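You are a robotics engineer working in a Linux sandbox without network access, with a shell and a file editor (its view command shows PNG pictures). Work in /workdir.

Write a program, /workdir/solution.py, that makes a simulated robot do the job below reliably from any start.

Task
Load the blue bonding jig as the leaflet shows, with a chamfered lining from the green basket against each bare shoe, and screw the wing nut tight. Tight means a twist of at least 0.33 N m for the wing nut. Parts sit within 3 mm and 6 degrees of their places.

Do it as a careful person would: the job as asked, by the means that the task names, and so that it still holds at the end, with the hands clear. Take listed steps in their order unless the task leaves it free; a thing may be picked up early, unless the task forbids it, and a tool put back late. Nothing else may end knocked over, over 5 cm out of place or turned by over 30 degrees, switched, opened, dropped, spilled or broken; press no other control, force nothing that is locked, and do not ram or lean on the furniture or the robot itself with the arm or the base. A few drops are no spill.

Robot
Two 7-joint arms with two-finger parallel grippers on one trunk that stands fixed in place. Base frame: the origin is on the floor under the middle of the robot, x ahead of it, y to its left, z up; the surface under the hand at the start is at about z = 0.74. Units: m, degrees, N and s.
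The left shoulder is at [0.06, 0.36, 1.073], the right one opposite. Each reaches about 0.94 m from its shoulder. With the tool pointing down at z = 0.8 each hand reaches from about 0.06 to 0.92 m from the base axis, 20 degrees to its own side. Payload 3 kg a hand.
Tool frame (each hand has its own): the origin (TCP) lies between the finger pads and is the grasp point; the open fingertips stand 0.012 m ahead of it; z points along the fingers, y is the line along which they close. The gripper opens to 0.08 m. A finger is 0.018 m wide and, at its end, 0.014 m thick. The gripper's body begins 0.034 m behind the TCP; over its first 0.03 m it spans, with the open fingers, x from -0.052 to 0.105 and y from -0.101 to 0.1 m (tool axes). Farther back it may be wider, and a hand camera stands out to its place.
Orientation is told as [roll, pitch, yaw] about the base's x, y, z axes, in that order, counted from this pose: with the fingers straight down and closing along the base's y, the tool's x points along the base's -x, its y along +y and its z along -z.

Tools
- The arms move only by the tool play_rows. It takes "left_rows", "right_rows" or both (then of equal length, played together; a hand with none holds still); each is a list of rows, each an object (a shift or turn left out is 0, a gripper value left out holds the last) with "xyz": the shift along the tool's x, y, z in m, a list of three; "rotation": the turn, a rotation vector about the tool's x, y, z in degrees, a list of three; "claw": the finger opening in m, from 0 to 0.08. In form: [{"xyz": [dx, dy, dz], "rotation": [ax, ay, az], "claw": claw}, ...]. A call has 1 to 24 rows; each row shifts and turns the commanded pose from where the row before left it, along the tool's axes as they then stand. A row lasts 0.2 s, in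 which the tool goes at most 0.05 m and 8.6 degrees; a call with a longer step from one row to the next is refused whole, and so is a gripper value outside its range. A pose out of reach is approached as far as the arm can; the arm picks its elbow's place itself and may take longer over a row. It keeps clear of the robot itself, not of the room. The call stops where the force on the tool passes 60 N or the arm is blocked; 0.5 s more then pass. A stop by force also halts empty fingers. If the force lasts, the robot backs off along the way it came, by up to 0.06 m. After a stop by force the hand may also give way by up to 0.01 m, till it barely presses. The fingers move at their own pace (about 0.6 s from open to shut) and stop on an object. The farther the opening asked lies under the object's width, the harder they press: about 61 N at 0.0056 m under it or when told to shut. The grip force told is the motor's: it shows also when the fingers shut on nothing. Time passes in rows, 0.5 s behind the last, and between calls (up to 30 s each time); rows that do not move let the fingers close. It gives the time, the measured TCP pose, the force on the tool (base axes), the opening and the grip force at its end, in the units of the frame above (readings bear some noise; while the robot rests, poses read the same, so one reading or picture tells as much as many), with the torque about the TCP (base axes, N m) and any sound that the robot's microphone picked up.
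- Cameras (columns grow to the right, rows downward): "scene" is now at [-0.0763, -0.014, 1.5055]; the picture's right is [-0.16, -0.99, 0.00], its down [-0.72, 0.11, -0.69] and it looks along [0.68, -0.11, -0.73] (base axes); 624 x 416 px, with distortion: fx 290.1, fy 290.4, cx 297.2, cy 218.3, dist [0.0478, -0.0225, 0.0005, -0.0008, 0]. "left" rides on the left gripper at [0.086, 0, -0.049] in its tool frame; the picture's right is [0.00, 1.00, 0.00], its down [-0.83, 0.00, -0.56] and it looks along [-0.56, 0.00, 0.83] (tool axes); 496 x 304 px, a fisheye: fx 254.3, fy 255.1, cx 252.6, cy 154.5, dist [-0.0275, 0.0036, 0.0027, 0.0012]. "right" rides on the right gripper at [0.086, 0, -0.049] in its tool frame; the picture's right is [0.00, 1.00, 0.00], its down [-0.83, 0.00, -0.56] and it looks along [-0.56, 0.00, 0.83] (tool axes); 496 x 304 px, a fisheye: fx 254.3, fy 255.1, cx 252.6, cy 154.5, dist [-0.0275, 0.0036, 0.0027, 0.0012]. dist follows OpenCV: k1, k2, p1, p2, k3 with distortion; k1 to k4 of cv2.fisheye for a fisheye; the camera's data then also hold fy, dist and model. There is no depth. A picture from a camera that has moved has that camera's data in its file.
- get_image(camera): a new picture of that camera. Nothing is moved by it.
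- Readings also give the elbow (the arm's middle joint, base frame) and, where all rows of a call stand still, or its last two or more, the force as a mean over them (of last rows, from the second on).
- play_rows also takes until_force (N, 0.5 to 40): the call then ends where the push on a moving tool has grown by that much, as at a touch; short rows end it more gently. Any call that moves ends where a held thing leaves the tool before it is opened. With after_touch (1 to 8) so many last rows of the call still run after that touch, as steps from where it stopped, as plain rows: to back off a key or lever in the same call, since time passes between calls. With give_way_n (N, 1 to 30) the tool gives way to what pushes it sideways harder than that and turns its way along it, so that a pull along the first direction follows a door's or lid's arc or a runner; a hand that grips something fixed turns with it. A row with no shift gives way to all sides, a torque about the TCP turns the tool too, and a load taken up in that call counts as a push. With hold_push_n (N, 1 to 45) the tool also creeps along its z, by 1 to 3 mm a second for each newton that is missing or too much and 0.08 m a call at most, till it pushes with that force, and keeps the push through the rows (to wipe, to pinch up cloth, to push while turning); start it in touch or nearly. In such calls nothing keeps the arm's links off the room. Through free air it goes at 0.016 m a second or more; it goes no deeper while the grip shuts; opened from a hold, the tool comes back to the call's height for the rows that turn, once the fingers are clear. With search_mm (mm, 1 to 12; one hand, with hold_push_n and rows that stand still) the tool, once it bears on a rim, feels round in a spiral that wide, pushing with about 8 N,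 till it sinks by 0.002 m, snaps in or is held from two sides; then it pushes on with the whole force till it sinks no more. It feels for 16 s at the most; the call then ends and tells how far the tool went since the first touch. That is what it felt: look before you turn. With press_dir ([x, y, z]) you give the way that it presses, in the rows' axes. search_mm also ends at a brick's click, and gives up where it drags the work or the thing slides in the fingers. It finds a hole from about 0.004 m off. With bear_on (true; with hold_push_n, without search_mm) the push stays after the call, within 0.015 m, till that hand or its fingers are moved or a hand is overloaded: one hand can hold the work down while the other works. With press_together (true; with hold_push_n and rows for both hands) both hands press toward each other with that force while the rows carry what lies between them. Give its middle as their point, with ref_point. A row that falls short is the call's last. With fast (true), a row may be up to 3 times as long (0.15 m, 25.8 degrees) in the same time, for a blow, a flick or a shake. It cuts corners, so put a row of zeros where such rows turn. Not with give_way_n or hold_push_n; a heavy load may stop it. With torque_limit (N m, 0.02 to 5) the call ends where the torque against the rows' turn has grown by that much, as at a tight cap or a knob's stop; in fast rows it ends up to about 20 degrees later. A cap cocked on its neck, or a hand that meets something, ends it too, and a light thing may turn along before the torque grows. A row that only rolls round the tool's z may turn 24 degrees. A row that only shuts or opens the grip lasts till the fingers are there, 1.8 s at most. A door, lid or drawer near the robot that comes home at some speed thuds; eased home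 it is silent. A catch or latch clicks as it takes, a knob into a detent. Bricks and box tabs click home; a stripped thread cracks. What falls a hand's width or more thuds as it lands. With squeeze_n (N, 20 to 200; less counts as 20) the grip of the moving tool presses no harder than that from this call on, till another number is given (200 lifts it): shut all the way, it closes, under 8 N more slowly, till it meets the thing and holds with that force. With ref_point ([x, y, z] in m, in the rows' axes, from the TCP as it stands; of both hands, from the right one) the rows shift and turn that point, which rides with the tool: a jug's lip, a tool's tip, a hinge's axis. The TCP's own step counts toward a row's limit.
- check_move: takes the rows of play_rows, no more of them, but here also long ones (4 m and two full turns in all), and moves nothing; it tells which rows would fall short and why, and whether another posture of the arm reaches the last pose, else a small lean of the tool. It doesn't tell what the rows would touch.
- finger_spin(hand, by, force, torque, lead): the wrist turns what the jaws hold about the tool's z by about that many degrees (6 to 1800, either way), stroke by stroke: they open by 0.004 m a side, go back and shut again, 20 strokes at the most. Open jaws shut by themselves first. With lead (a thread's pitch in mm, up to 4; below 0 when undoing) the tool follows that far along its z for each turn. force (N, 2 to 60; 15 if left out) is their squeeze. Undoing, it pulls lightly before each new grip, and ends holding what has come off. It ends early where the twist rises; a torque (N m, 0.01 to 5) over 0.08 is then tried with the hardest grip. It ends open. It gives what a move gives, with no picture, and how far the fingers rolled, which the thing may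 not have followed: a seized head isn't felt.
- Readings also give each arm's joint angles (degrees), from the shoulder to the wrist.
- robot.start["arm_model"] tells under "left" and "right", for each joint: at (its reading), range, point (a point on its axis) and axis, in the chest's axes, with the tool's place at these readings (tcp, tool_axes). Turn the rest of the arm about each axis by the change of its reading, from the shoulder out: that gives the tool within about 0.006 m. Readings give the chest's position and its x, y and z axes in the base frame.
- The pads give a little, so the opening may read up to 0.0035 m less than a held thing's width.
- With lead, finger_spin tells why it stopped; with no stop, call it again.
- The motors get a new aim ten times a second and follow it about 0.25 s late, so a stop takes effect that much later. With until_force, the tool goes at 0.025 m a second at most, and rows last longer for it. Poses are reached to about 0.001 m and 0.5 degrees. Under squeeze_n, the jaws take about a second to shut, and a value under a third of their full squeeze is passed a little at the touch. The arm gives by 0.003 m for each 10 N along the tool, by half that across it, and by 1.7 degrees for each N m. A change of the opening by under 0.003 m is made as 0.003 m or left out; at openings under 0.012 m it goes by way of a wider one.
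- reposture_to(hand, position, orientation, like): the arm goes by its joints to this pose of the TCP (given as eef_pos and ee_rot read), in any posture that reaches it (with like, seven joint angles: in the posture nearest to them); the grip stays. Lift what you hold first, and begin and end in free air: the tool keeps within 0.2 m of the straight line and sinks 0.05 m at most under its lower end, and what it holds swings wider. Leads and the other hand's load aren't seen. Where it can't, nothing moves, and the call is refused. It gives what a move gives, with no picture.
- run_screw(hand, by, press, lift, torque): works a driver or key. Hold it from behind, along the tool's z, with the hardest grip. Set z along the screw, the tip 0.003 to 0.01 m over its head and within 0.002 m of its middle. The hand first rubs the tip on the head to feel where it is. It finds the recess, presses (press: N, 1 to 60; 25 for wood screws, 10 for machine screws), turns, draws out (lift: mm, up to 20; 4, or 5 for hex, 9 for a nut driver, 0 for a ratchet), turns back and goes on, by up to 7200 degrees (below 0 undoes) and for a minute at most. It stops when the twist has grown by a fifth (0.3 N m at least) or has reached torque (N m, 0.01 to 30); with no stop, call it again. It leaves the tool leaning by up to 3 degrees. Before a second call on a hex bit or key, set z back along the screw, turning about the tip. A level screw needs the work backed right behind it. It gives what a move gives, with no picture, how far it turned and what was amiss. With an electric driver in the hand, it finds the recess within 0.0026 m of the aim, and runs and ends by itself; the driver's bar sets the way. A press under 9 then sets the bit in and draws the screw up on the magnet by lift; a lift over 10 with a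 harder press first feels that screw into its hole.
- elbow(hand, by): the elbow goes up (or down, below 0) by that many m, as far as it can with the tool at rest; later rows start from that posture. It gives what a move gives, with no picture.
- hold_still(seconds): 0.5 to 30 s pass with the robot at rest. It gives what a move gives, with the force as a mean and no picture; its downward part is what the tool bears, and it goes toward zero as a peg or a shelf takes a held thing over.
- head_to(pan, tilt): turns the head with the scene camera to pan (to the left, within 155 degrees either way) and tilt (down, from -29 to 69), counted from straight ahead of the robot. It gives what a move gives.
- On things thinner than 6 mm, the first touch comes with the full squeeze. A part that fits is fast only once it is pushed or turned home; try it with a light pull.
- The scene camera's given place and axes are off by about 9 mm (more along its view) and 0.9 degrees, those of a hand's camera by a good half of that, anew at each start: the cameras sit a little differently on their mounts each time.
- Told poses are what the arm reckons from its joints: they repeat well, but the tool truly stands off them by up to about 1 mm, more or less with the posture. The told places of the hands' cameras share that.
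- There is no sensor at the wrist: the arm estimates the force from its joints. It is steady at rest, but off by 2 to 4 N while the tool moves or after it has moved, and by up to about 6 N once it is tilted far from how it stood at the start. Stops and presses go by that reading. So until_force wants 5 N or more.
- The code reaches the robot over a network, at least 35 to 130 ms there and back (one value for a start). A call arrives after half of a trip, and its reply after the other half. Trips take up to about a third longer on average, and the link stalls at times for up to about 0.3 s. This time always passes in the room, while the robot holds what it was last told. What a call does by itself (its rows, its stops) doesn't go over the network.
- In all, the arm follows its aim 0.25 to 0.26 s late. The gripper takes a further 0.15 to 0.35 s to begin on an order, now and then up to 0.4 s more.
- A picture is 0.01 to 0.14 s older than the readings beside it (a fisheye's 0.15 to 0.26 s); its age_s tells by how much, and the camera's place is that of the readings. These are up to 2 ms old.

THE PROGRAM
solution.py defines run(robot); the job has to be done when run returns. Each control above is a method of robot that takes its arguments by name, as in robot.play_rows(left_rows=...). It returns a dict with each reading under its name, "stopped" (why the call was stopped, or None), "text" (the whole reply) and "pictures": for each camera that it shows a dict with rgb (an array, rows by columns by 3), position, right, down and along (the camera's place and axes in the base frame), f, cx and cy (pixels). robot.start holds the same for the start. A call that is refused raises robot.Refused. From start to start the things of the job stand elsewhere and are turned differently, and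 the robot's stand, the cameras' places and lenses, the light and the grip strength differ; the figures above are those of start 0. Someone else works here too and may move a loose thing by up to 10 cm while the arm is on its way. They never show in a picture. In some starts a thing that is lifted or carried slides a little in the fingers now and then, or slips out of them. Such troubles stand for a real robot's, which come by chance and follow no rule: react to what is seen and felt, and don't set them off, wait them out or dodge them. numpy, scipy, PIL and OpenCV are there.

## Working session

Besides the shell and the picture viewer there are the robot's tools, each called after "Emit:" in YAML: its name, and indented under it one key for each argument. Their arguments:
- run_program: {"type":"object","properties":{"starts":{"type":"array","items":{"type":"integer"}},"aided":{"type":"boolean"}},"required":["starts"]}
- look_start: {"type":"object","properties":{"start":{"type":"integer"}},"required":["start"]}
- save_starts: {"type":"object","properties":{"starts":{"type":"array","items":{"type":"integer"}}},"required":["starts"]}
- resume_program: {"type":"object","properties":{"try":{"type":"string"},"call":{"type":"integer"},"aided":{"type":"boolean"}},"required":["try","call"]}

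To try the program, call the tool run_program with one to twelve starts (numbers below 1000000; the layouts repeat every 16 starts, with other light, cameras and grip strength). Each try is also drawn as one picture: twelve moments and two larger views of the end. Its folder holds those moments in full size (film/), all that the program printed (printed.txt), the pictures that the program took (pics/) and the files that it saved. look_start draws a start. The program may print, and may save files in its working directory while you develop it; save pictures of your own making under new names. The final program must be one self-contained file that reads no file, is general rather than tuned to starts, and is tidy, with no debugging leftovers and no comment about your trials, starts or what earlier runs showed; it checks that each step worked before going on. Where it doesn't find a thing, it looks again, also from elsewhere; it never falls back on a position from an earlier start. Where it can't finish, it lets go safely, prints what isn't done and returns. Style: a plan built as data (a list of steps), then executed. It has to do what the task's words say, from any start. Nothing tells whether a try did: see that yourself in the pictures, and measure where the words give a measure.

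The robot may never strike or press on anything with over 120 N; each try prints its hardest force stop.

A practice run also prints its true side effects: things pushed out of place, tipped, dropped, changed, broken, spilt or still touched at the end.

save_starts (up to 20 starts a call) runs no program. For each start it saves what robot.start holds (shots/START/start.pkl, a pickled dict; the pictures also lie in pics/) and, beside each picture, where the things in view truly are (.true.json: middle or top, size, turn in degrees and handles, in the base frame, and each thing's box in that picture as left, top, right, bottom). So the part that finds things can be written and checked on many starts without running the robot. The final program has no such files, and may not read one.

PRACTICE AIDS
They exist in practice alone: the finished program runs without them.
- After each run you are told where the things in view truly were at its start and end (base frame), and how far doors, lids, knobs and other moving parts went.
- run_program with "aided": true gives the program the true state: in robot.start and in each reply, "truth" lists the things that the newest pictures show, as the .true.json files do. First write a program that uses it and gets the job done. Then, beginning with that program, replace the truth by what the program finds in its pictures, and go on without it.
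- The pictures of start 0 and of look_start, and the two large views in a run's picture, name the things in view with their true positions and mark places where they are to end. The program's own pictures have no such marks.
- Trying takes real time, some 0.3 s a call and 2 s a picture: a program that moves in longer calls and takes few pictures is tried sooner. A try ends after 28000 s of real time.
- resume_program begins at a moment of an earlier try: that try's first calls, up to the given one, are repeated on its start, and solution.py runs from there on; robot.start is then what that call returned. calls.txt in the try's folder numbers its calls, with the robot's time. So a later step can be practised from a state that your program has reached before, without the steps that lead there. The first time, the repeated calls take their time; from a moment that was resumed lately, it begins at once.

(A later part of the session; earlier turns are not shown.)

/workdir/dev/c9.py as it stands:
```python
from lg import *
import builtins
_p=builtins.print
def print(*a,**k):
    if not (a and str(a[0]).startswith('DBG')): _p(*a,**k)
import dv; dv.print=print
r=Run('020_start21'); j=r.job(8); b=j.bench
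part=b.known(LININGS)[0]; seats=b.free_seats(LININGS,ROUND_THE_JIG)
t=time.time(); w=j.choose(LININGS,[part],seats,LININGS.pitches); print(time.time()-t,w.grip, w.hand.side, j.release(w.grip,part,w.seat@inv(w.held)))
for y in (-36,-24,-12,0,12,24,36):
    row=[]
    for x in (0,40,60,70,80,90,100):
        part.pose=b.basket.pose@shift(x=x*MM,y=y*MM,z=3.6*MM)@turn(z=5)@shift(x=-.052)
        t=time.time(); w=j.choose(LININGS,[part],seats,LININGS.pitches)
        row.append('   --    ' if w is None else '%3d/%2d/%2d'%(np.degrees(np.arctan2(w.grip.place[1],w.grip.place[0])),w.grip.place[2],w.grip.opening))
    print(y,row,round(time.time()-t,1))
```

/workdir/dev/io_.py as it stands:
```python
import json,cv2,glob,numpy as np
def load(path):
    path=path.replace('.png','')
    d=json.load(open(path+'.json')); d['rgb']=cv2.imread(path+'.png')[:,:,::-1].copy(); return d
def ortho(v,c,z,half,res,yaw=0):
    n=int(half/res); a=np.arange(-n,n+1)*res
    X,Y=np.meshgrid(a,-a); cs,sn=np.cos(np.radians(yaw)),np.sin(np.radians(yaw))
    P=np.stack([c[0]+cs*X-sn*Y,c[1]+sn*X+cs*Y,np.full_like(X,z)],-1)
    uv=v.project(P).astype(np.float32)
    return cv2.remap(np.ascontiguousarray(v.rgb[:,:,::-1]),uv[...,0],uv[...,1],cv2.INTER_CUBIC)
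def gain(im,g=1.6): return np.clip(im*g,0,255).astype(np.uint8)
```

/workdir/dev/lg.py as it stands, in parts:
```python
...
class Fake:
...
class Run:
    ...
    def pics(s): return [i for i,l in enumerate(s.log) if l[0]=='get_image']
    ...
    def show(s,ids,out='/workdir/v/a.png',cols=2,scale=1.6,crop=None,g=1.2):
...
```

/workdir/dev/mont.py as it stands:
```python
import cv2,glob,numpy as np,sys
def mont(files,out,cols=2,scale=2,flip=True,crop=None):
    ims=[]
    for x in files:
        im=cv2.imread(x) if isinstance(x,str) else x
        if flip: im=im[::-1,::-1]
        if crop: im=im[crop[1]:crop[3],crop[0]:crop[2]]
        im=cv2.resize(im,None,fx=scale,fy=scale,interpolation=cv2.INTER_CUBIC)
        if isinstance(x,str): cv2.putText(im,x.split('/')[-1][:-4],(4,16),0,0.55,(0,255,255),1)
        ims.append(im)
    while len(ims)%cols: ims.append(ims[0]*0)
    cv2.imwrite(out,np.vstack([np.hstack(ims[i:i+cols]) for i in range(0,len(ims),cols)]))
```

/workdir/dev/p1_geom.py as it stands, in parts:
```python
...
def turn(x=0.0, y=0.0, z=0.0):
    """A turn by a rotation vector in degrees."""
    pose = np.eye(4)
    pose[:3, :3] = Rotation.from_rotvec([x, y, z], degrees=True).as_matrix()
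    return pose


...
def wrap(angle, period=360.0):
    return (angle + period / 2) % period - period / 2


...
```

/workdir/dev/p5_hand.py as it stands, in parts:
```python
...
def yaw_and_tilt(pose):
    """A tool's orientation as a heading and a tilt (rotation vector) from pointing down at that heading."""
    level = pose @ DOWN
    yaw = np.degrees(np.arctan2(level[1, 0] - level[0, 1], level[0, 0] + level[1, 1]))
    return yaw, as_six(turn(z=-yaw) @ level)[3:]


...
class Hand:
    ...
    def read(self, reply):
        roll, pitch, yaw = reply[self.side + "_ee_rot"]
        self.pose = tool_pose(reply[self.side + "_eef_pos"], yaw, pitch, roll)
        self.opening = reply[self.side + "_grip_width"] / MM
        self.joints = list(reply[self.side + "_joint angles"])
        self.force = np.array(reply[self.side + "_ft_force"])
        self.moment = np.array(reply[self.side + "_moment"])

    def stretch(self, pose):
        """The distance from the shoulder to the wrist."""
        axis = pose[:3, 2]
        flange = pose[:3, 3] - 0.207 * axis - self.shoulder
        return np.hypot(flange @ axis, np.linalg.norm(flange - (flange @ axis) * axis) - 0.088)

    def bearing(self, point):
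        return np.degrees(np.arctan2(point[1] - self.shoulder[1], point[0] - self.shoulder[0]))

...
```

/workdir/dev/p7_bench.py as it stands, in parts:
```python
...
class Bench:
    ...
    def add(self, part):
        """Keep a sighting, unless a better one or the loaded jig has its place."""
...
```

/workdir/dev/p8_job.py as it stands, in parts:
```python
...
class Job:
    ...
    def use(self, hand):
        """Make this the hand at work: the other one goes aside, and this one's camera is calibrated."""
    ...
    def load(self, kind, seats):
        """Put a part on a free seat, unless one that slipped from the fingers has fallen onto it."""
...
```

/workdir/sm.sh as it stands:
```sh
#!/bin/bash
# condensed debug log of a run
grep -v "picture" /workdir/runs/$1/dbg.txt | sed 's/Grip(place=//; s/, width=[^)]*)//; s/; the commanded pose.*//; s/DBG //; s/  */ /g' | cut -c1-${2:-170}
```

```bash
cd /workdir && ./sm.sh 026_start13 200 | grep -v "survey\|^held\|width" | head -170
```

```text
== step 0 find the jig call 0 cpu 1
== step 1 find the parts call 3 cpu 1
calibrated right 5 [-3.88 -0.49 -7.03 0.52 0.12 -0.62] [635.15 77.24 759.02 -0.04 0.17 47.66]
== step 2 put the first shoe on its pins call 19 cpu 22
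choose 0.5 right [30.3 0. 10.5] 80.0 lean 0 0 0 0
again shoe 1.38 [-0.64 0.08 0.11 0. 0. 0.6 ]
close 0.85 557 [ 0.36 -0.58 0.08 -0. 0. 0.03]
grasp off [ 0.28 -0.26 0.75 0.1 0.2 0.04] 0.0
DROP at [-18.68 -15.96 75.6 ] -22.95818436436664
Trouble: the shoe slipped from the fingers.
fallen 0.69 [650. 56. 774.] 3; 0.68 [567. 42. 770.] 92; 0.00 [595. -79. 762.] 90;
fallen 1.65 [649. 56. 776.] 32; 1.33 [648. 53. 776.] 147; 1.03 [649. 54. 775.] 23;
choose 3.0 right [30.3 0. 12.15] 80.0 lean 32 0 16 16
again shoe 1.77 [ 0.62 -1.66 -0.5 -0.21 -1.41 1.41]
close 0.93 549 [ 0.35 0.2 0.2 -0.24 -0.39 -0.09]
grasp off [ 0.28 0.27 -0.11 -0.01 -0.25 -0.11] 0.0
fallen 1.59 [711. -28. 755.] 0; 0.00 [789. -24. 759.] 3; 0.00 [786. -19. 760.] 1;
choose 0.5 right [30.3 0. 10.5] 80.0 lean 0 0 0 0
again shoe 1.48 [-0.17 -0.21 -0.11 0. -0. 0.03]
close 0.82 557 [-0.2 0.25 -0.1 0. 0. 0.24]
grasp off [ 0.28 -0.04 -0.58 -0.1 -0.1 0.12] 0.0
DROP at [14.23 21.02 54.6 ] -23.653174816537614
Trouble: the shoe slipped from the fingers.
fallen 1.65 [631. 116. 775.] 89; 0.80 [781. -7. 758.] 2; 0.79 [781. 0. 758.] 3;
choose 8.2 right [30.3 0. 9.75] 80.0 lean 89 30 30 30
again shoe 1.65 [-1.43 -1.11 0.09 -0.57 0.83 2.01]
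close 0.97 511 [ 0.05 0.29 -0.19 -0.04 -0.33 -0.06]
grasp off [ 0.36 -0.72 -0.15 -0.26 -0. -0.12] 0.0
fallen 1.58 [710. -27. 755.] 1; 1.57 [710. -27. 755.] 1; 0.00 [792. -27. 760.] 3;
choose 0.9 right [30.3 0. 10.5] 80.0 lean 0 0 0 0
again shoe 1.57 [ 0.91 -0.11 -0.1 -0. 0. -0.49]
close 0.83 504 [-0.23 -0.26 -0.31 -0. -0. -0. ]
grasp off [ 0.82 -0.07 -1.13 0. -0. 0.08] 0.0
line up [0.92 0.21 0.46 0.11 0.01 0.01] [-1.3 0.76 -0. 0.03 0.22 -0.41]
lowered 0.0 0.0 -0.0800670332453679 [-0.4 -0.1 1.3]
seated shoe 0.94 [-0.5 0.35 1.53 0.19 1.05 0.12] 1.066152021459153 1.0699223048857034
== step 3 put the second shoe on its pins call 130 cpu 60
choose 1.1 right [30.3 0. 10.5] 80.0 lean 0 0 0 0
again shoe 1.61 [ 0.8 0.18 -0.01 -0. -0. -0.28]
close 0.9 504 [ 0.31 -0.2 -0.32 -0. -0. -0.22]
grasp off [-0.19 -0.4 0.26 0. -0.2 0.11] 0.0
DROP at [-49.83 -83.02 42.6 ] 9.38425210708607
Trouble: the shoe slipped from the fingers.
fallen 1.61 [674. -45. 756.] 1; 0.00 [789. -32. 764.] 0; 0.00 [798. -34. 759.] 177;
choose 5.5 right [ 33.64 -15.4 8.78] 38 lean 0 0 15 15
again shoe 1.76 [ 6.51 -1.18 -0.04 0. -0. -9.72]
close 0.86 513 [-0.08 0.1 -0.25 0. -0. 0.13]
grasp off [-0.06 -0.27 0.2 0.15 -0.2 0.17] 0.0
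fallen 1.53 [741. -89. 755.] 1; 0.79 [737. -92. 755.] 2; 0.68 [847. 33. 765.] 89;
choose 0.6 right [30.3 0. 10.5] 80.0 lean 0 0 0 0
again shoe 1.53 [ 0.81 -0.63 -0.28 0. 0. 0.34]
close 0.86 504 [-0.87 0.08 0.02 0. 0. -0.08]
grasp off [-0.04 -0.57 -0.64 0.2 0. 0.17] 0.0
DROP at [ -42.58 -104.06 51.6 ] 50
Trouble: the shoe slipped from the fingers.
fallen 1.50 [724. -29. 761.] 90; 1.13 [723. -32. 761.] 92; 0.49 [777. -6. 767.] 87;
choose 3.0 right [30.3 0. 14.5] 80.0 lean 0 0 0 0
again shoe 1.65 [-10.65 -4.68 -0.1 0. -0. 1.68]
close 0.8 530 [ 0. 0.57 -0.04 0. -0. -0.33]
 [206] stopped: stopped in row 5 (right hand): the force on the tool changed by as much as was asked
grasp off [-0.93 0.1 -5.54 0.2 -0.1 0.15] 5.538102798951727
Trouble: the fingers met something at the shoe.
fallen 1.63 [665. -47. 755.] 1; 0.82 [660. -48. 755.] 2; 0.60 [774. -13. 770.] 82;
choose 3.6 right [30.3 0. 14.5] 80.0 lean 0 0 0 0
again shoe 1.73 [ 0.51 -0.2 0.02 0. 0. -0.37]
close 0.89 504 [-0.25 0.28 -0.34 -0. 0. -0.14]
grasp off [ 0.53 0.15 -0.5 -0. -0.2 -0.24] 0.0
line up [-0.19 0.18 -0.16 0.02 0.09 0.01] [-0.13 -0.12 -0. -0.18 -0.7 0.05]
lowered 0.0 0.0 0.771460817431513 [-0.7 -0.1 2.9]
seated shoe 0.89 [-0.74 -0.25 1.85 -0.53 1.27 0.06] 1.255621315934313 1.3801472397018817
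== step 4 put the third shoe on its pins call 233 cpu 84
choose 7.1 right [24.5 0. 8.2] 80.0 lean 90 30 15 45
again shoe 1.67 [ 0.81 0.08 -0.44 0.24 -0.4 -0.44]
close 0.96 504 [ 0.13 0.48 0.16 -0.11 0.05 -0.1 ]
grasp off [-0.46 0.8 0.35 0.07 0.34 -0.13] 0.0
fallen 1.47 [712. -75. 755.] 0; 0.00 [787. -28. 764.] 7; 0.00 [803. -37. 758.] 2;
choose 0.7 right [30.3 0. 10.5] 80.0 lean 0 0 0 0
again shoe 1.41 [-0.28 -0.43 0.03 0. 0. 0.16]
close 0.82 557 [ 0.56 -0.09 -0.11 0. 0. 0.3 ]
grasp off [ 0.18 0.15 0.34 -0.2 0.1 -0.22] 0.0
DROP at [ -7.19 -29.15 75.6 ] -16.020397427945078
Trouble: the shoe slipped from the fingers.
fallen 1.51 [647. 57. 789.] 0; 1.48 [647. 57. 789.] 1; 0.86 [600. 17. 771.] 85;
choose 0.7 right [30.3 0. 10.5] 80.0 lean 0 0 0 0
again shoe 1.59 [ 0.5 -0.99 0.61 0.52 0.26 0.85]
close 0.89 557 [-0.13 -0.1 -0.34 -0.01 0.19 0.24]
grasp off [-0.04 0.9 -0.15 0.04 0.15 -0.27] 0.0
DROP at [ 7.81 9.57 90.6 ] -50
Trouble: the shoe slipped from the fingers.
fallen 0.60 [604. 16. 781.] 89; 0.00 [536. 203. 794.] 93; 0.00 [727. 1. 761.] 91;
fallen 0.96 [614. 52. 781.] 21; 0.00 [739. -3. 765.] 110; 0.00 [748. -12. 765.] 69;
choose 7.5 left [30.3 0. 12.94] 80.0 lean 0 0 24 24
calibrated left 5 [-3.33 -3.47 -0.43 -0.03 -0.27 -0.21] [634.97 76.92 759.57 -0.14 0.09 47.72]
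again shoe 0.45 [ 4.48 -5.16 -0.01 -0. 0. -0.43]
fallen 0.57 [636. 271. 756.] 1; 0.00 [540. 219. 754.] 5; 0.00 [543. 215. 756.] 2;
fallen 0.56 [574. 155. 766.] 106; 0.00 [530. 205. 767.] 20; 0.00 [542. 217. 763.] 20;
choose 14.4 left [30.3 0. 9.75] 80.0 lean 180 105 37 38
again shoe 0.61 [-4.77 -5.55 -0.01 -0. 0. 7.74]
fallen 0.58 [637. 270. 756.] 1; 0.00 [541. 218. 756.] 178; 0.00 [539. 218. 754.] 4;
fallen 0.57 [566. 144. 763.] 110; 0.00 [533. 206. 769.] 158; 0.00 [539. 214. 775.] 17;
fallen 0.40 [495. 180. 765.] 92; 0.00 [524. 204. 763.] 91; 0.00 [525. 204. 767.] 90;
fallen 0.48 [493. 185. 777.] 108; 0.42 [496. 190. 773.] 107; 0.39 [497. 188. 778.] 73;
fallen 1.05 [814. 302. 788.] 1; 1.03 [773. 308. 760.] 96; 1.01 [770. 309. 761.] 95;
fallen 1.10 [770. 305. 767.] 109; 1.05 [795. 283. 765.] 106; 1.05 [770. 307. 765.] 71;
choose 4.4 left [30.3 0. 12.94] 80.0 lean 0 0 24 24
again shoe 0.46 [ 5.73 -5.47 -0.01 -0. 0. -0.15]
fallen 0.54 [637. 270. 757.] 2; 0.00 [532. 205. 754.] 1; 0.00 [540. 219. 755.] 3;
fallen 0.55 [575. 155. 764.] 106; 0.00 [531. 206. 768.] 20; 0.00 [532. 209. 762.] 19;
choose 14.5 left [30.3 0. 9.75] 80.0 lean 180 105 38 38
again shoe 0.8 [ 0.82 1.22 -0.09 -0. 0. -5.36]
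fallen 0.64 [639. 270. 755.] 2; 0.00 [541. 216. 755.] 2; 0.00 [539. 219. 756.] 6;
fallen 0.00 [532. 204. 769.] 22; 0.00 [532. 223. 779.] 162; 0.00 [532. 210. 765.] 19;
choose 14.4 left [30.3 0. 9.75] 80.0 lean 180 105 37 38
again shoe 1.01 [-0.53 -0.16 -0.12 0. 0. -1.97]
close 0.42 477 [-0.06 0.13 0.04 -0. 0. -0.09]
grasp off [-0.18 0.06 -0.07 -0.04 0. -0.21] 0.0
fallen 1.69 [534. -28. 756.] 0; 1.68 [534. -28. 756.] 0; 0.00 [586. -77. 760.] 88;
choose 1.3 left [30.3 0. 10.5] 80.0 lean 0 0 0 0
again shoe 1.79 [-0.8 0.78 0.4 -0. 0. -0.03]
close 0.97 504 [ 0.15 0.36 0.26 -0. -0. -0.12]
grasp off [-0.35 0.07 -0.93 -0.1 -0.1 0.1 ] 0.0
 [391] stopped: stopped in row 5 (left hand): the held thing left the tool
Trouble: the left arm was held up: stopped in row 5 (left hand): the held thing left the tool
fallen 1.76 [507. -1. 756.] 1; 1.76 [507. -1. 755.] 0; 0.25 [551. 81. 782.] 90;
choose 6.2 left [30.3 0. 16.15] 80.0 lean 0 0 16 16
again shoe 1.75 [-0.67 0.89 0.51 -0. 0. -0.04]
close 0.92 504 [ 0.23 -0.21 0.17 -0. -0. -0.22]
grasp off [-0.26 0.03 -0.45 0.12 0.2 0.07] 0.0
line up [-0.21 0.55 0.56 0.02 -0.05 0.18] [ 0.09 0.4 -0.03 0.05 -0.32 0.19]
lowered 0.0 0.0 1.0018182062233594 [-0.5 -0.6 -2.3]
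seated shoe 0.94 [ 0.78 -0.38 1.11 0.11 -0.25 0.5 ] 1.4545158857002742 0.5720941630520862
ALL DONE
```

```bash
cd /workdir/dev && cat > c24.py <<'E'
# truth of the shoes over time
exec(open('c9.py').read().split("r=Run(")[0])
r=Run(sys.argv[1]); word=sys.argv[2] if len(sys.argv)>2 else 'shoe'; seen=set()
for i in r.pics():
    for t in r.log[i][2].get('truth',[]):
        if word in t['name']:
            key=(tuple(np.round(np.array(t['centre'])/0.003)),round(t['tilt']/5))
            if key not in seen: seen.add(key); print(i,t['name'],t['centre'],'yaw',t.get('yaw'),'tilt',t['tilt'],t.get('foot_top_z'))
E
python c24.py 026_start13 | tail -12; python c24.py 026_start13 basket; grep -n "picture\|choose\|again\|width\|DROP" ../runs/026_start13/dbg.txt | tail -75 | cut -c1-90 | tr '\n' ' ' | sed 's/[0-9]*:   //g; s/ picture//g'
```

```text
194 bare clutch shoe [0.665, -0.047, 0.755] yaw -1.0 tilt 0 [0.745, 0.765]
227 bare clutch shoe [0.614, 0.054, 0.794] yaw -132.0 tilt 0 [0.784, 0.804]
233 bare clutch shoe [0.614, 0.054, 0.769] yaw -132.0 tilt 0 [0.759, 0.779]
246 bare clutch shoe [0.711, -0.074, 0.792] yaw 120.0 tilt 30 [0.775, 0.81]
254 bare clutch shoe [0.712, -0.075, 0.755] yaw 121.0 tilt 0 [0.745, 0.765]
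276 bare clutch shoe [0.647, 0.057, 0.789] yaw 145.0 tilt 0 [0.779, 0.799]
300 bare clutch shoe [0.59, 0.261, 0.755] yaw -166.0 tilt 180 [0.745, 0.765]
370 bare clutch shoe [0.545, -0.042, 0.793] yaw 119.0 tilt 105 [0.775, 0.812]
377 bare clutch shoe [0.534, -0.027, 0.755] yaw -55.0 tilt 0 [0.745, 0.765]
396 bare clutch shoe [0.507, -0.001, 0.755] yaw -17.0 tilt 0 [0.745, 0.765]
413 bare clutch shoe [0.625, 0.109, 0.793] yaw 108.0 tilt 0 [0.783, 0.803]
419 bare clutch shoe [0.625, 0.109, 0.769] yaw 108.0 tilt 0 [0.759, 0.779]
5 green basket [0.425, 0.218, 0.783] yaw 47.0 tilt 0 [0.745, 0.821]
370 green basket [0.416, 0.214, 0.783] yaw 47.0 tilt 0 [0.745, 0.821]
170:DBG again shoe 1.41 [-0.28 -0.43  0.03  0.    0.    0.16] [262] 174:DBG width 76.8 175:DBG DROP at [ -7.19 -29.15  75.6 ] -16.020397427945078 [276] [278] [280] 181:DBG choose 0.7 right [30.3  0.  10.5] 80.0 lean 0 0 0 0 [282] 183:DBG again shoe 1.59 [ 0.5  -0.99  0.61  0.52  0.26  0.85] [284] 187:DBG width 76.39999999999999 188:DBG DROP at [ 7.81  9.57 90.6 ] -50 [300] [302] [304] 195:DBG choose 7.5 left [30.3   0.   12.94] 80.0 lean 0 0 24 24 [307] [309] [311] [313] [315] [317] 203:DBG again shoe 0.45 [ 4.48 -5.16 -0.01 -0.    0.   -0.43] [319] [321] [323] 209:DBG choose 14.4 left [30.3   0.    9.75] 80.0 lean 180 105 37 38 [325] 211:DBG again shoe 0.61 [-4.77 -5.55 -0.01 -0.    0.    7.74] [327] [329] [331] [333] [335] [337] [339] [341] [343] 227:DBG choose 4.4 left [30.3   0.   12.94] 80.0 lean 0 0 24 24 [345] 229:DBG again shoe 0.46 [ 5.73 -5.47 -0.01 -0.    0.   -0.15] [347] [349] [351] 235:DBG choose 14.5 left [30.3   0.    9.75] 80.0 lean 180 105 38 38 [353] 237:DBG again shoe 0.8 [ 0.82  1.22 -0.09 -0.    0.   -5.36] [355] [357] [359] 243:DBG choose 14.4 left [30.3   0.    9.75] 80.0 lean 180 105 37 38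 [361] 245:DBG again shoe 1.01 [-0.53 -0.16 -0.12  0.    0.   -1.97] [363] 249:DBG width 76.39999999999999 [370] [377] [379] [381] 257:DBG choose 1.3 left [30.3  0.  10.5] 80.0 lean 0 0 0 0 [384] 259:DBG again shoe 1.79 [-0.8   0.78  0.4  -0.    0.   -0.03] [386] 263:DBG width 76.39999999999999 [396] [398] [400] 270:DBG choose 6.2 left [30.3   0.   16.15] 80.0 lean 0 0 16 16 [403] 272:DBG again shoe 1.75 [-0.67  0.89  0.51 -0.    0.   -0.04] [405] 276:DBG width 76.0 [413] [419] 
```

```bash
cd /workdir/dev && python -c "
from lg import *
r=Run('026_start13'); r.show([300,317,319,321,323,325,345,361,363],cols=3,scale=1.25)"
```

```text
(no output)
```

View /workdir/v/a.png

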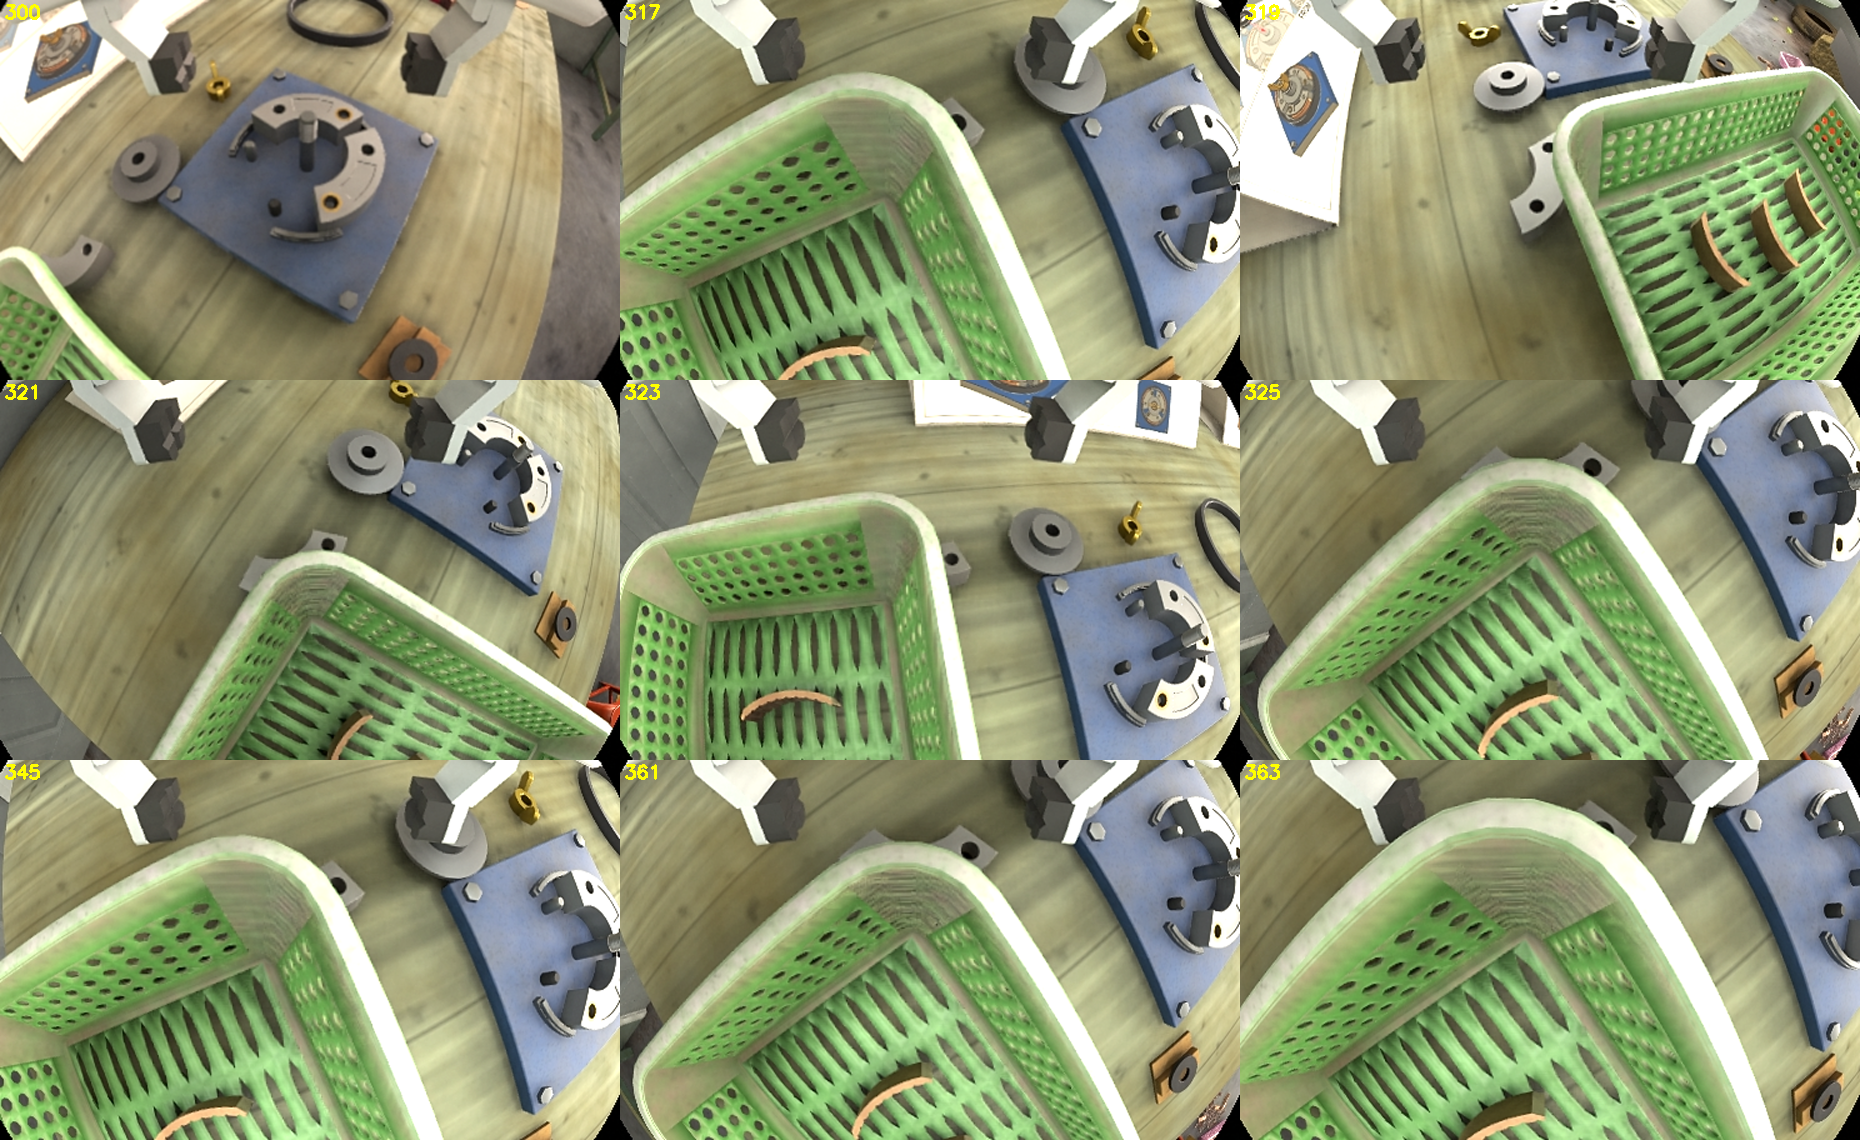

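```bash
cd /workdir/dev && python -c "
from lg import *
r=Run('026_start3')
m=r.start['arm_model']['right']
for k in m: print(k, np.array(m[k]).round(3).tolist())
for i in [124,126,127,185,187,188]+list(range(250,263)):
    n,kw,x=r.log[i]
    if 'right_eef_pos' in x: print(i,n,len(kw.get('right_rows',[])),x['right_eef_pos'],x['right_ee_rot'],x['right_joint angles'],x['right_ft_force'],x['right_moment'])
print([i for i in r.pics() if 120<i<130 or 180<i<190])
r.show([i for i in r.pics() if 120<i<130 or 180<i<190],cols=2,scale=1.7)
"; python c24.py 026_start3 | sed -n 4,30p
```

```text
at [20.34, 5.0, 5.03, 120.65, -0.56, 54.41, 25.7]
range [[-164.0, 164.0], [-99.0, 99.0], [-164.0, 164.0], [6.0, 174.0], [-164.0, 164.0], [-33.0, 179.0], [-209.0, 119.0]]
point [[0.06, -0.36, 0.0], [0.06, -0.36, 0.0], [0.086, -0.35, 0.315], [0.16, -0.315, 0.308], [0.485, -0.16, 0.151], [0.485, -0.16, 0.151], [0.564, -0.122, 0.044]]
axis [[0.0, 0.0, 1.0], [-0.348, 0.938, 0.0], [0.082, 0.03, 0.996], [-0.428, 0.904, 0.008], [0.733, 0.352, -0.582], [-0.433, 0.901, -0.0], [-0.0, -0.0, -1.0]]
41 bare clutch shoe [0.462, -0.196, 0.751] yaw -64.0 tilt 0 [0.741, 0.761]
64 bare clutch shoe [0.447, -0.164, 0.751] yaw 95.0 tilt 180 [0.741, 0.761]
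64 bare clutch shoe [0.463, -0.197, 0.751] yaw -65.0 tilt 0 [0.741, 0.761]
82 bare clutch shoe [0.519, -0.035, 0.79] yaw -59.0 tilt 0 [0.78, 0.8]
88 bare clutch shoe [0.519, -0.036, 0.765] yaw -59.0 tilt 0 [0.755, 0.775]
107 bare clutch shoe [0.444, -0.188, 0.751] yaw 87.0 tilt 180 [0.741, 0.761]
107 bare clutch shoe [0.447, -0.127, 0.751] yaw -153.0 tilt 0 [0.741, 0.761]
146 bare clutch shoe [0.336, -0.112, 0.78] yaw -151.0 tilt 0 [0.77, 0.79]
153 bare clutch shoe [0.338, -0.112, 0.751] yaw -149.0 tilt 0 [0.741, 0.761]
176 bare clutch shoe [0.357, -0.044, 0.757] yaw 137.0 tilt 90 [0.737, 0.777]
193 bare clutch shoe [0.445, -0.187, 0.751] yaw 87.0 tilt 180 [0.741, 0.761]
209 bare clutch shoe [0.338, -0.113, 0.787] yaw 91.0 tilt 29 [0.77, 0.804]
216 bare clutch shoe [0.339, -0.114, 0.751] yaw 84.0 tilt 0 [0.741, 0.761]
230 bare clutch shoe [0.519, 0.021, 0.79] yaw 61.0 tilt 2 [0.779, 0.8]
236 bare clutch shoe [0.518, 0.021, 0.765] yaw 61.0 tilt 0 [0.755, 0.775]
250 bare clutch shoe [0.382, -0.173, 0.789] yaw -88.0 tilt 106 [0.77, 0.808]Traceback (most recent call last):
  File "<string>", line 5, in <module>
    for k in m: print(k, np.array(m[k]).round(3).tolist())
                         ~~~~~~~~~~~~~~~~~~~~^^^
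numpy._core._exceptions._UFuncOutputCastingError: Cannot cast ufunc 'multiply' output from dtype('float64') to dtype('bool') with casting rule 'same_kind'
```

View /workdir/v/a.png

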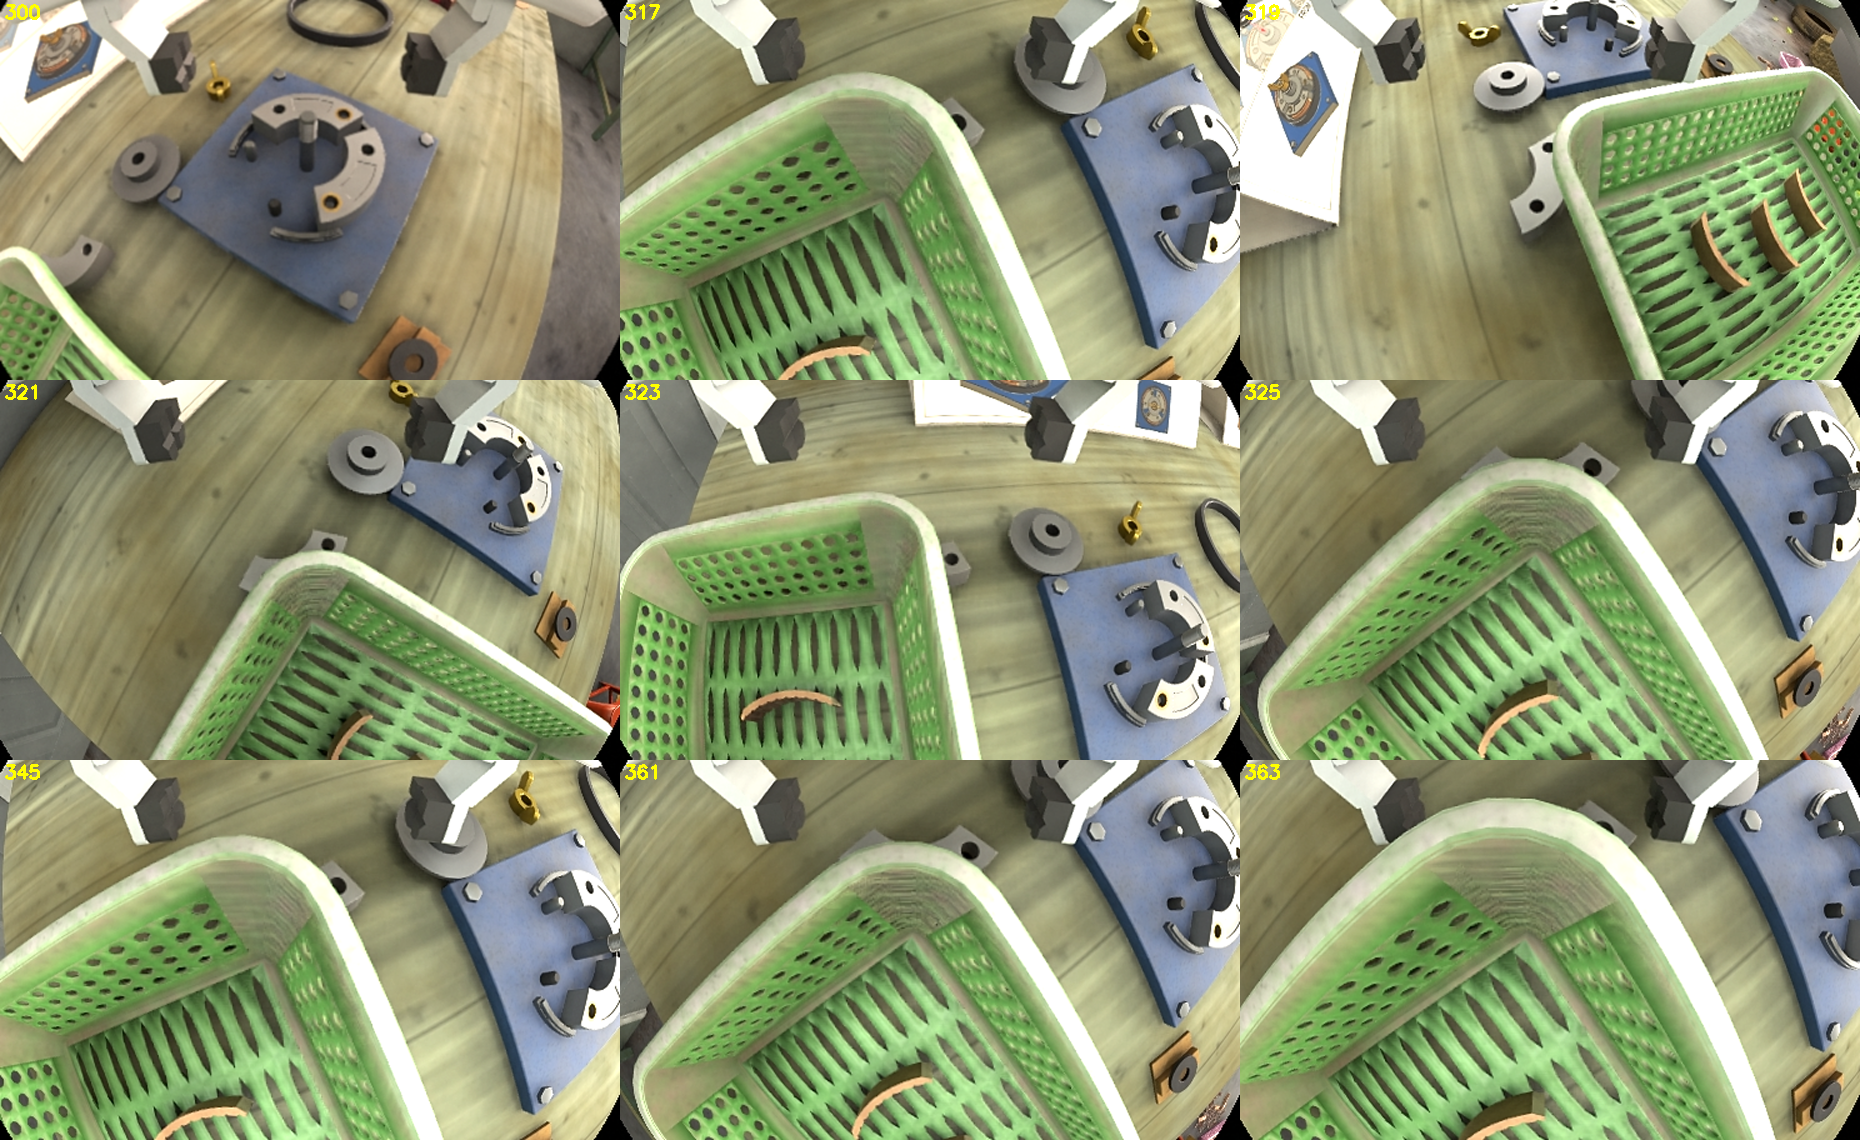

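```bash
cd /workdir/dev && python -c "
from lg import *
r=Run('026_start3')
m=r.start['arm_model']['right']
for k in list(m)[4:]: print(k, m[k])
for i in [124,126,127,185,187,188]+list(range(246,263)):
    n,kw,x=r.log[i]
    if 'right_eef_pos' in x: print(i,n,len(kw.get('right_rows',[])),x['right_eef_pos'],x['right_ee_rot'],x['right_joint angles'],x['right_ft_force'],x['right_moment'],x['right_grip_width'])
print([i for i in r.pics() if 120<i<130 or 180<i<190])
r.show([i for i in r.pics() if 120<i<130 or 180<i<190],cols=2,scale=1.4)
"
```

```text
slides [False, False, False, False, False, False, False]
tcp [0.5643, -0.1218, -0.056]
tool_axes [[-1.0, 0.0005, 0.0004], [0.0005, 1.0, -0.0005], [-0.0004, -0.0005, -1.0]]
124 play_rows 2 [0.4445, -0.194, 0.7793] [0.4, -21.9, 87.7] [20.0, 18.8, 4.8, 146.5, 75.2, 18.8, -136.3] [0.2, -0.3, 1.2] [0.08, 0.05, -0.01] 0.078
126 play_rows 2 [0.4433, -0.193, 0.7788] [0.4, -21.4, 88.2] [20.4, 18.9, 4.7, 146.6, 74.4, 18.4, -135.7] [0.5, -0.3, 0.1] [0.26, 0.13, -0.06] 0.078
127 play_rows 12 [0.4441, -0.1939, 0.773] [0.2, -21.6, 88.3] [22.1, 20.0, 3.0, 145.8, 76.8, 18.8, -138.1] [1.5, -0.2, 0.1] [0.12, 0.22, 0.06] 0.078
185 play_rows 2 [0.4457, -0.1928, 0.7788] [0.8, -21.8, 88.1] [17.7, 19.1, 6.8, 146.3, 72.8, 18.6, -134.7] [0.5, 0.6, -0.4] [-0.01, 0.06, -0.01] 0.078
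187 play_rows 2 [0.4457, -0.1928, 0.7801] [0.3, -21.8, 88.3] [17.6, 18.9, 7.1, 146.4, 73.6, 18.2, -135.6] [-0.2, 0.0, -0.3] [0.06, -0.06, -0.16] 0.078
188 play_rows 13 [0.4459, -0.1933, 0.7722] [0.4, -21.8, 88.8] [17.2, 20.4, 7.4, 145.6, 74.7, 17.9, -137.4] [0.4, -0.2, 1.7] [0.11, 0.13, -0.07] 0.078
246 play_rows 1 [0.4447, -0.1969, 0.7609] [-0.3, 36.5, -93.2] [-2.3, 24.2, 18.9, 144.2, 88.1, 27.0, 22.4] [0.5, 0.4, -0.2] [0.19, -0.03, 0.03] 0.0764
247 play_rows 6 [0.4443, -0.1973, 0.7825] [-0.3, 36.5, -93.2] [-2.4, 19.8, 19.1, 146.4, 85.2, 28.3, 26.6] [1.0, 0.3, -3.0] [0.11, 0.14, -0.1] 0.0764
248 play_rows 24 [0.4048, -0.1853, 0.8215] [-0.4, -10.4, 23.4] [20.0, 7.7, 0.1, 162.3, -31.0, -0.5, 27.6] [0.3, 0.2, -1.5] [0.06, 0.02, -0.1] 0.0764
249 play_rows 15 [0.3815, -0.1801, 0.8005] [-0.1, -37.5, 90.1] [-19.3, 33.8, 14.8, 147.0, -98.7, -29.4, 2.0] [-1.1, 0.9, -1.1] [0.04, -0.05, -0.08] 0.0764
251 play_rows 2 [0.3828, -0.1812, 0.7989] [0.4, -38.4, 89.8] [-21.9, 35.3, 16.7, 145.8, -101.1, -29.0, 3.5] [-0.7, 0.2, -1.4] [0.05, 0.05, -0.09] 0.0764
252 play_rows 12 [0.3824, -0.1804, 0.7795] [0.4, -38.4, 89.8] [-30.2, 40.9, 23.4, 145.1, -101.3, -22.9, -0.3] [-0.3, 0.4, -0.4] [-0.02, -0.02, -0.05] 0.0764
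253 play_rows 1 [0.3824, -0.1804, 0.7796] [0.4, -38.4, 89.8] [-30.1, 40.9, 23.4, 145.1, -101.4, -22.9, -0.2] [-0.2, 0.6, 0.7] [-0.07, -0.01, 0.03] 0.0801
254 play_rows 5 [0.3824, -0.1806, 0.7944] [0.4, -38.4, 89.8] [-28.0, 37.6, 22.1, 145.3, -103.9, -25.3, 4.5] [-0.1, 0.5, -0.3] [0.08, 0.04, -0.17] 0.0801
255 play_rows 3 [0.3827, -0.1805, 0.8342] [0.4, -38.4, 89.7] [-27.4, 30.3, 23.6, 145.0, -112.5, -28.8, 18.0] [0.9, -0.1, -1.3] [0.21, 0.08, -0.06] 0.0801
256 play_rows 18 [0.4399, -0.2536, 0.9642] [0.3, -19.6, 45.8] [-12.1, 1.0, 16.5, 134.3, -155.6, -32.4, 119.2] [-0.5, 0.6, -0.8] [-0.08, -0.12, -0.2] 0.0801
257 play_rows 4 [0.44, -0.2537, 0.9642] [0.2, -19.5, 45.9] [-12.0, 1.0, 16.6, 134.2, -155.9, -32.4, 119.5] [-0.7, 0.2, -0.5] [-0.05, -0.09, -0.14] 0.0801
258 play_rows 1 [0.44, -0.2537, 0.9641] [0.2, -19.5, 45.9] [-12.1, 1.0, 16.6, 134.2, -155.9, -32.4, 119.4] [-0.6, 0.2, -0.4] [-0.06, -0.09, -0.14] 0.0801
259 play_rows 1 [0.44, -0.2537, 0.9641] [0.2, -19.5, 45.9] [-12.1, 1.0, 16.6, 134.2, -155.9, -32.4, 119.4] [-0.6, 0.3, -0.4] [-0.06, -0.08, -0.14] 0.0801
260 play_rows 2 [0.4401, -0.2537, 0.9676] [0.2, -19.5, 46.0] [-12.0, 0.7, 16.5, 134.0, -156.1, -32.9, 119.8] [-0.5, 0.3, -1.2] [0.11, 0.04, -0.27] 0.0801
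261 play_rows 10 [0.4401, -0.2537, 0.9675] [0.2, -19.5, 45.9] [-12.0, 0.7, 16.5, 134.0, -156.1, -32.9, 119.8] [-0.3, 0.3, -1.3] [0.12, 0.06, -0.26] 0.0801
262 play_rows 4 [0.44, -0.2537, 0.9685] [-0.2, -19.9, 46.0] [-12.1, 0.2, 16.5, 134.4, -155.6, -32.6, 119.2] [-0.2, 0.3, -0.6] [0.17, 0.04, -0.07] 0.0801
[121, 123, 182, 184]
```

```bash
cd /workdir/dev && cat > c25.py <<'E'
from lg import *
rows=[]
for d in sorted(glob.glob('../runs/02[1346]_start*')):
    r=Run(d.split('/')[-1]); j=Job(Fake(r.start))
    for n,kw,x in r.log:
        if n!='play_rows': continue
        h=j.hands[0 if 'right_rows' in kw else 1]; h.read(x); p=h.pose
        fl=p[:3,3]-0.207*p[:3,2]; b=h.bearing(fl); ax=(turn(z=-b)@p)[:3,2]
        rows.append([h.sign,np.linalg.norm((fl-h.shoulder)[:2]),(fl-h.shoulder)[2],*ax,wrap(yaw_and_tilt(p)[0]-b),h.stretch(p),*h.joints])
np.save('joints.npy',rows); print(len(rows)); print(r.start['arm_model']['left']['range'])
E
python c25.py; cat > c26.py <<'E'
from dv import *
import matplotlib; matplotlib.use('Agg'); import matplotlib.pyplot as P
E
python c26.py 2>&1 | tail -1
```

```text
ModuleNotFoundError: No module named 'matplotlib'Traceback (most recent call last):
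  File "/workdir/dev/c25.py", line 4, in <module>
    r=Run(d.split('/')[-1]); j=Job(Fake(r.start))
  File "/workdir/dev/lg.py", line 8, in __init__
    d=pickle.load(open(glob.glob(f'/workdir/runs/{name}/log.pkl')[0],'rb')); s.log,s.states=d['log'],d['states']
                       ~~~~~~~~~~~~~~~~~~~~~~~~~~~~~~~~~~~~~~~~~~^^^
IndexError: list index out of range
```

```bash
cd /workdir/dev && sed -i "s#glob.glob('../runs/02\[1346\]_start\*')#glob.glob('../runs/02[1346]_start*/log.pkl')#; s#d.split('/')\[-1\]#d.split('/')[-2]#" c25.py && python c25.py; cat > c26.py <<'E'
from dv import *
A=np.load('joints.npy'); sg,d,z,ax,ay,az,yaw,st=A[:,:8].T; q=A[:,8:]
def model(d,z,ax,ay,az):
    out=np.degrees(np.arctan2(ax,-az)); side=np.degrees(np.arcsin(ay))
    wx,wz=d-0.088*np.cos(np.radians(out)),z-0.088*np.sin(np.radians(out))
    s=np.hypot(wx,wz)
    fore=np.degrees(np.arctan2(wx,-wz)-np.arccos(np.clip((0.0476+s*s)/(0.7856*s),-1,1)))-12
    return fore-out,side,fore,out
bend,side,fore,out=model(d,z,ax,ay,az)
err=wrap(q[:,6]+yaw)
print('q7 err pct',np.percentile(abs(err),[50,90,99,99.9,100]))
for k in (0,10,15,20,25,30):
    sw=np.degrees(np.arctan2(side,bend+k)); g=(sw@err)/(sw@sw); print(k,round(g,2),np.percentile(abs(err-g*sw),[50,90,99,99.9,100]))
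print('bend pct',np.percentile(bend,[0,.1,1,5,50])); print('q6',np.percentile(q[:,5],[0,.1,1,5,50]))
print('q5',np.percentile(abs(q[:,4]),[50,90,99,99.9,100]))
idx=np.argsort(bend)[:400:12]
print(np.c_[d,z,fore,out,side,bend,q[:,:6],err][idx].round(1))
for s in (1,-1): print(s,np.percentile(q[sg==s,6],[0,.1,1,99,99.9,100]))
E
python c26.py
```

```text
3100
[[-164.0, 164.0], [-99.0, 99.0], [-164.0, 164.0], [6.0, 174.0], [-164.0, 164.0], [-33.0, 179.0], [-209.0, 119.0]]
q7 err pct [ 12.78  79.11 153.85 177.34 178.42]
0 0.12 [ 12.72  81.17 150.28 181.44 182.31]
10 0.11 [ 12.77  80.91 151.58 179.7  180.69]
15 0.08 [ 12.77  78.81 152.42 178.77 179.81]
20 0.06 [ 12.77  78.07 152.9  178.27 179.33]
25 0.04 [ 12.77  79.17 153.32 177.84 178.91]
30 -0.02 [ 12.8   78.9  154.05 177.15 178.23]
bend pct [-34.39 -31.93  -9.09   6.38  40.34]
q6 [-33.2  -33.19 -32.9    5.8   43.1 ]
q5 [ 18.2  48.1 153.3 155.9 156.1]
[[   0.3   -0.1  -14.7   19.7  -11.1  -34.4   77.1   30.2  -27.4  167.9    0.7  -33.2    7.6]
 [   0.5   -0.1   16.    44.3    7.9  -28.3  -16.4   42.8   38.8  108.6 -145.5    6.6  124.4]
 [   0.3   -0.1   -3.2    9.    11.1  -12.2   -3.2   26.8   46.   159.7   43.2  -12.2  -40.4]
 [   0.6   -0.1   22.7   31.6    5.7   -8.9    4.2   54.3   14.6   97.5  -72.9   -1.3   58.9]
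 [   0.6   -0.1   23.7   31.7    6.4   -8.     1.9   51.9   17.3  100.1  -70.9   -0.3   56.3]
 [   0.6   -0.1   24.1   31.6    5.5   -7.5    2.9   50.9   16.4  100.7  -68.9   -0.1   54.8]
 [   0.6   -0.1   26.5   31.4    6.6   -4.9   -3.1   47.7   23.3  104.2  -65.1    3.2   49.3]
 [   0.5   -0.    24.8   28.   -17.    -3.2   14.6   30.2    6.8  116.7   70.3   10.7  -57.9]
 [   0.4   -0.1    5.     5.7   21.2   -0.7   20.    18.8    4.8  146.5   75.2   18.8  -61.5]
 [   0.4   -0.1   10.3    6.7   19.2    3.6   22.6   11.9    2.8  150.2   66.7   18.5  -52.8]
 [   0.5   -0.1   15.7   11.3   11.6    4.4   -1.7   34.6   27.4  133.5  -21.     5.7   12.6]
 [   0.4   -0.1    5.3    0.2   -0.     5.1   33.6   19.8   -7.6  154.5   24.5    6.2  -18.3]
 [   0.6   -0.1   23.7   17.8   14.     5.9  -20.2   46.9   30.6  114.7  -30.6    9.    18.1]
 [   0.5   -0.1   17.6   11.2   11.7    6.4   -0.6   31.2   28.   134.9  -11.1    7.2    5.3]
 [   0.4   -0.1    7.5   -0.    -0.1    7.5   12.    16.8    5.5  155.7  -12.1    7.8    8.9]
 [   0.4   -0.1    7.8   -0.1   -0.     8.    11.9   16.4    5.8  155.9  -12.1    8.1    8.8]
 [   0.6   -0.1   27.    17.6   14.1    9.4  -23.9   42.8   35.1  116.8  -28.9   12.4   17.2]
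 [   0.5   -0.1   15.5    5.5   14.4   10.    19.9   27.2  -11.2  134.9  -37.7   14.5  -58.5]
 [   0.3   -0.1    2.5   -8.3    1.    10.8   60.4   15.2  -24.   162.6   37.2   14.3  -26.6]
 [   0.5   -0.    22.4   11.    11.9   11.5  -10.8   27.5   37.8  135.8  -16.5   12.5   10. ]
 [   0.4   -0.    17.1    5.1   20.9   12.    24.     4.7   -1.   152.5   56.1   24.2  -42.3]
 [   0.3   -0.1    4.9   -8.1    1.1   13.    -1.2   11.    22.7  165.   -16.7   13.5   11.5]
 [   0.4   -0.    14.6    0.3   -0.1   14.3   12.6    7.5    7.   158.    -4.3   14.3    3. ]
 [   0.6   -0.    30.3   15.1   -0.2   15.2   13.6   25.9   11.5  124.3  -14.8   15.7   11.1]
 [   0.5   -0.1   21.     4.9    6.5   16.1   19.8   23.4   29.   138.6  -14.7   16.8    9.7]
 [   0.5   -0.1   17.     0.3    0.1   16.7   14.5   27.3    9.2  135.9  -13.8   17.3   10.1]
 [   0.5   -0.1   17.1   -0.1    0.    17.2   14.8   27.7    9.1  135.5  -13.8   17.7   10. ]
 [   0.5   -0.1   17.5   -0.2    0.4   17.7   34.4   30.9   15.6  132.2  -23.3   19.5   16.8]
 [   0.6   -0.    33.    14.9    0.1   18.1   24.1   29.8    3.5  117.4   -4.4   18.     3. ]
 [   0.5   -0.1   18.5   -0.1    0.1   18.5    2.6   23.8    8.4  138.   -10.8   18.8  -87.3]
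 [   0.5   -0.1   19.1    0.4   -0.2   18.7   18.8   32.8    8.6  128.4  -14.7   19.3   10.6]
 [   0.5   -0.1   21.6    2.7   -3.8   19.    35.4   23.7   -0.2  134.6  -10.9   19.3    8.5]
 [   0.5   -0.1   19.2    0.    -0.1   19.2  -10.5   40.5   34.9  125.1  -49.8   29.2   34.1]
 [   0.6   -0.1   33.6   14.   -15.    19.6   13.6   43.6   22.3  101.4  -57.2   33.5   38.3]]
1 [-173.5  -173.4  -172.42   67.98   84.32   84.9 ]
-1 [-174.6  -172.6  -159.91  118.2   119.7   119.8 ]
```

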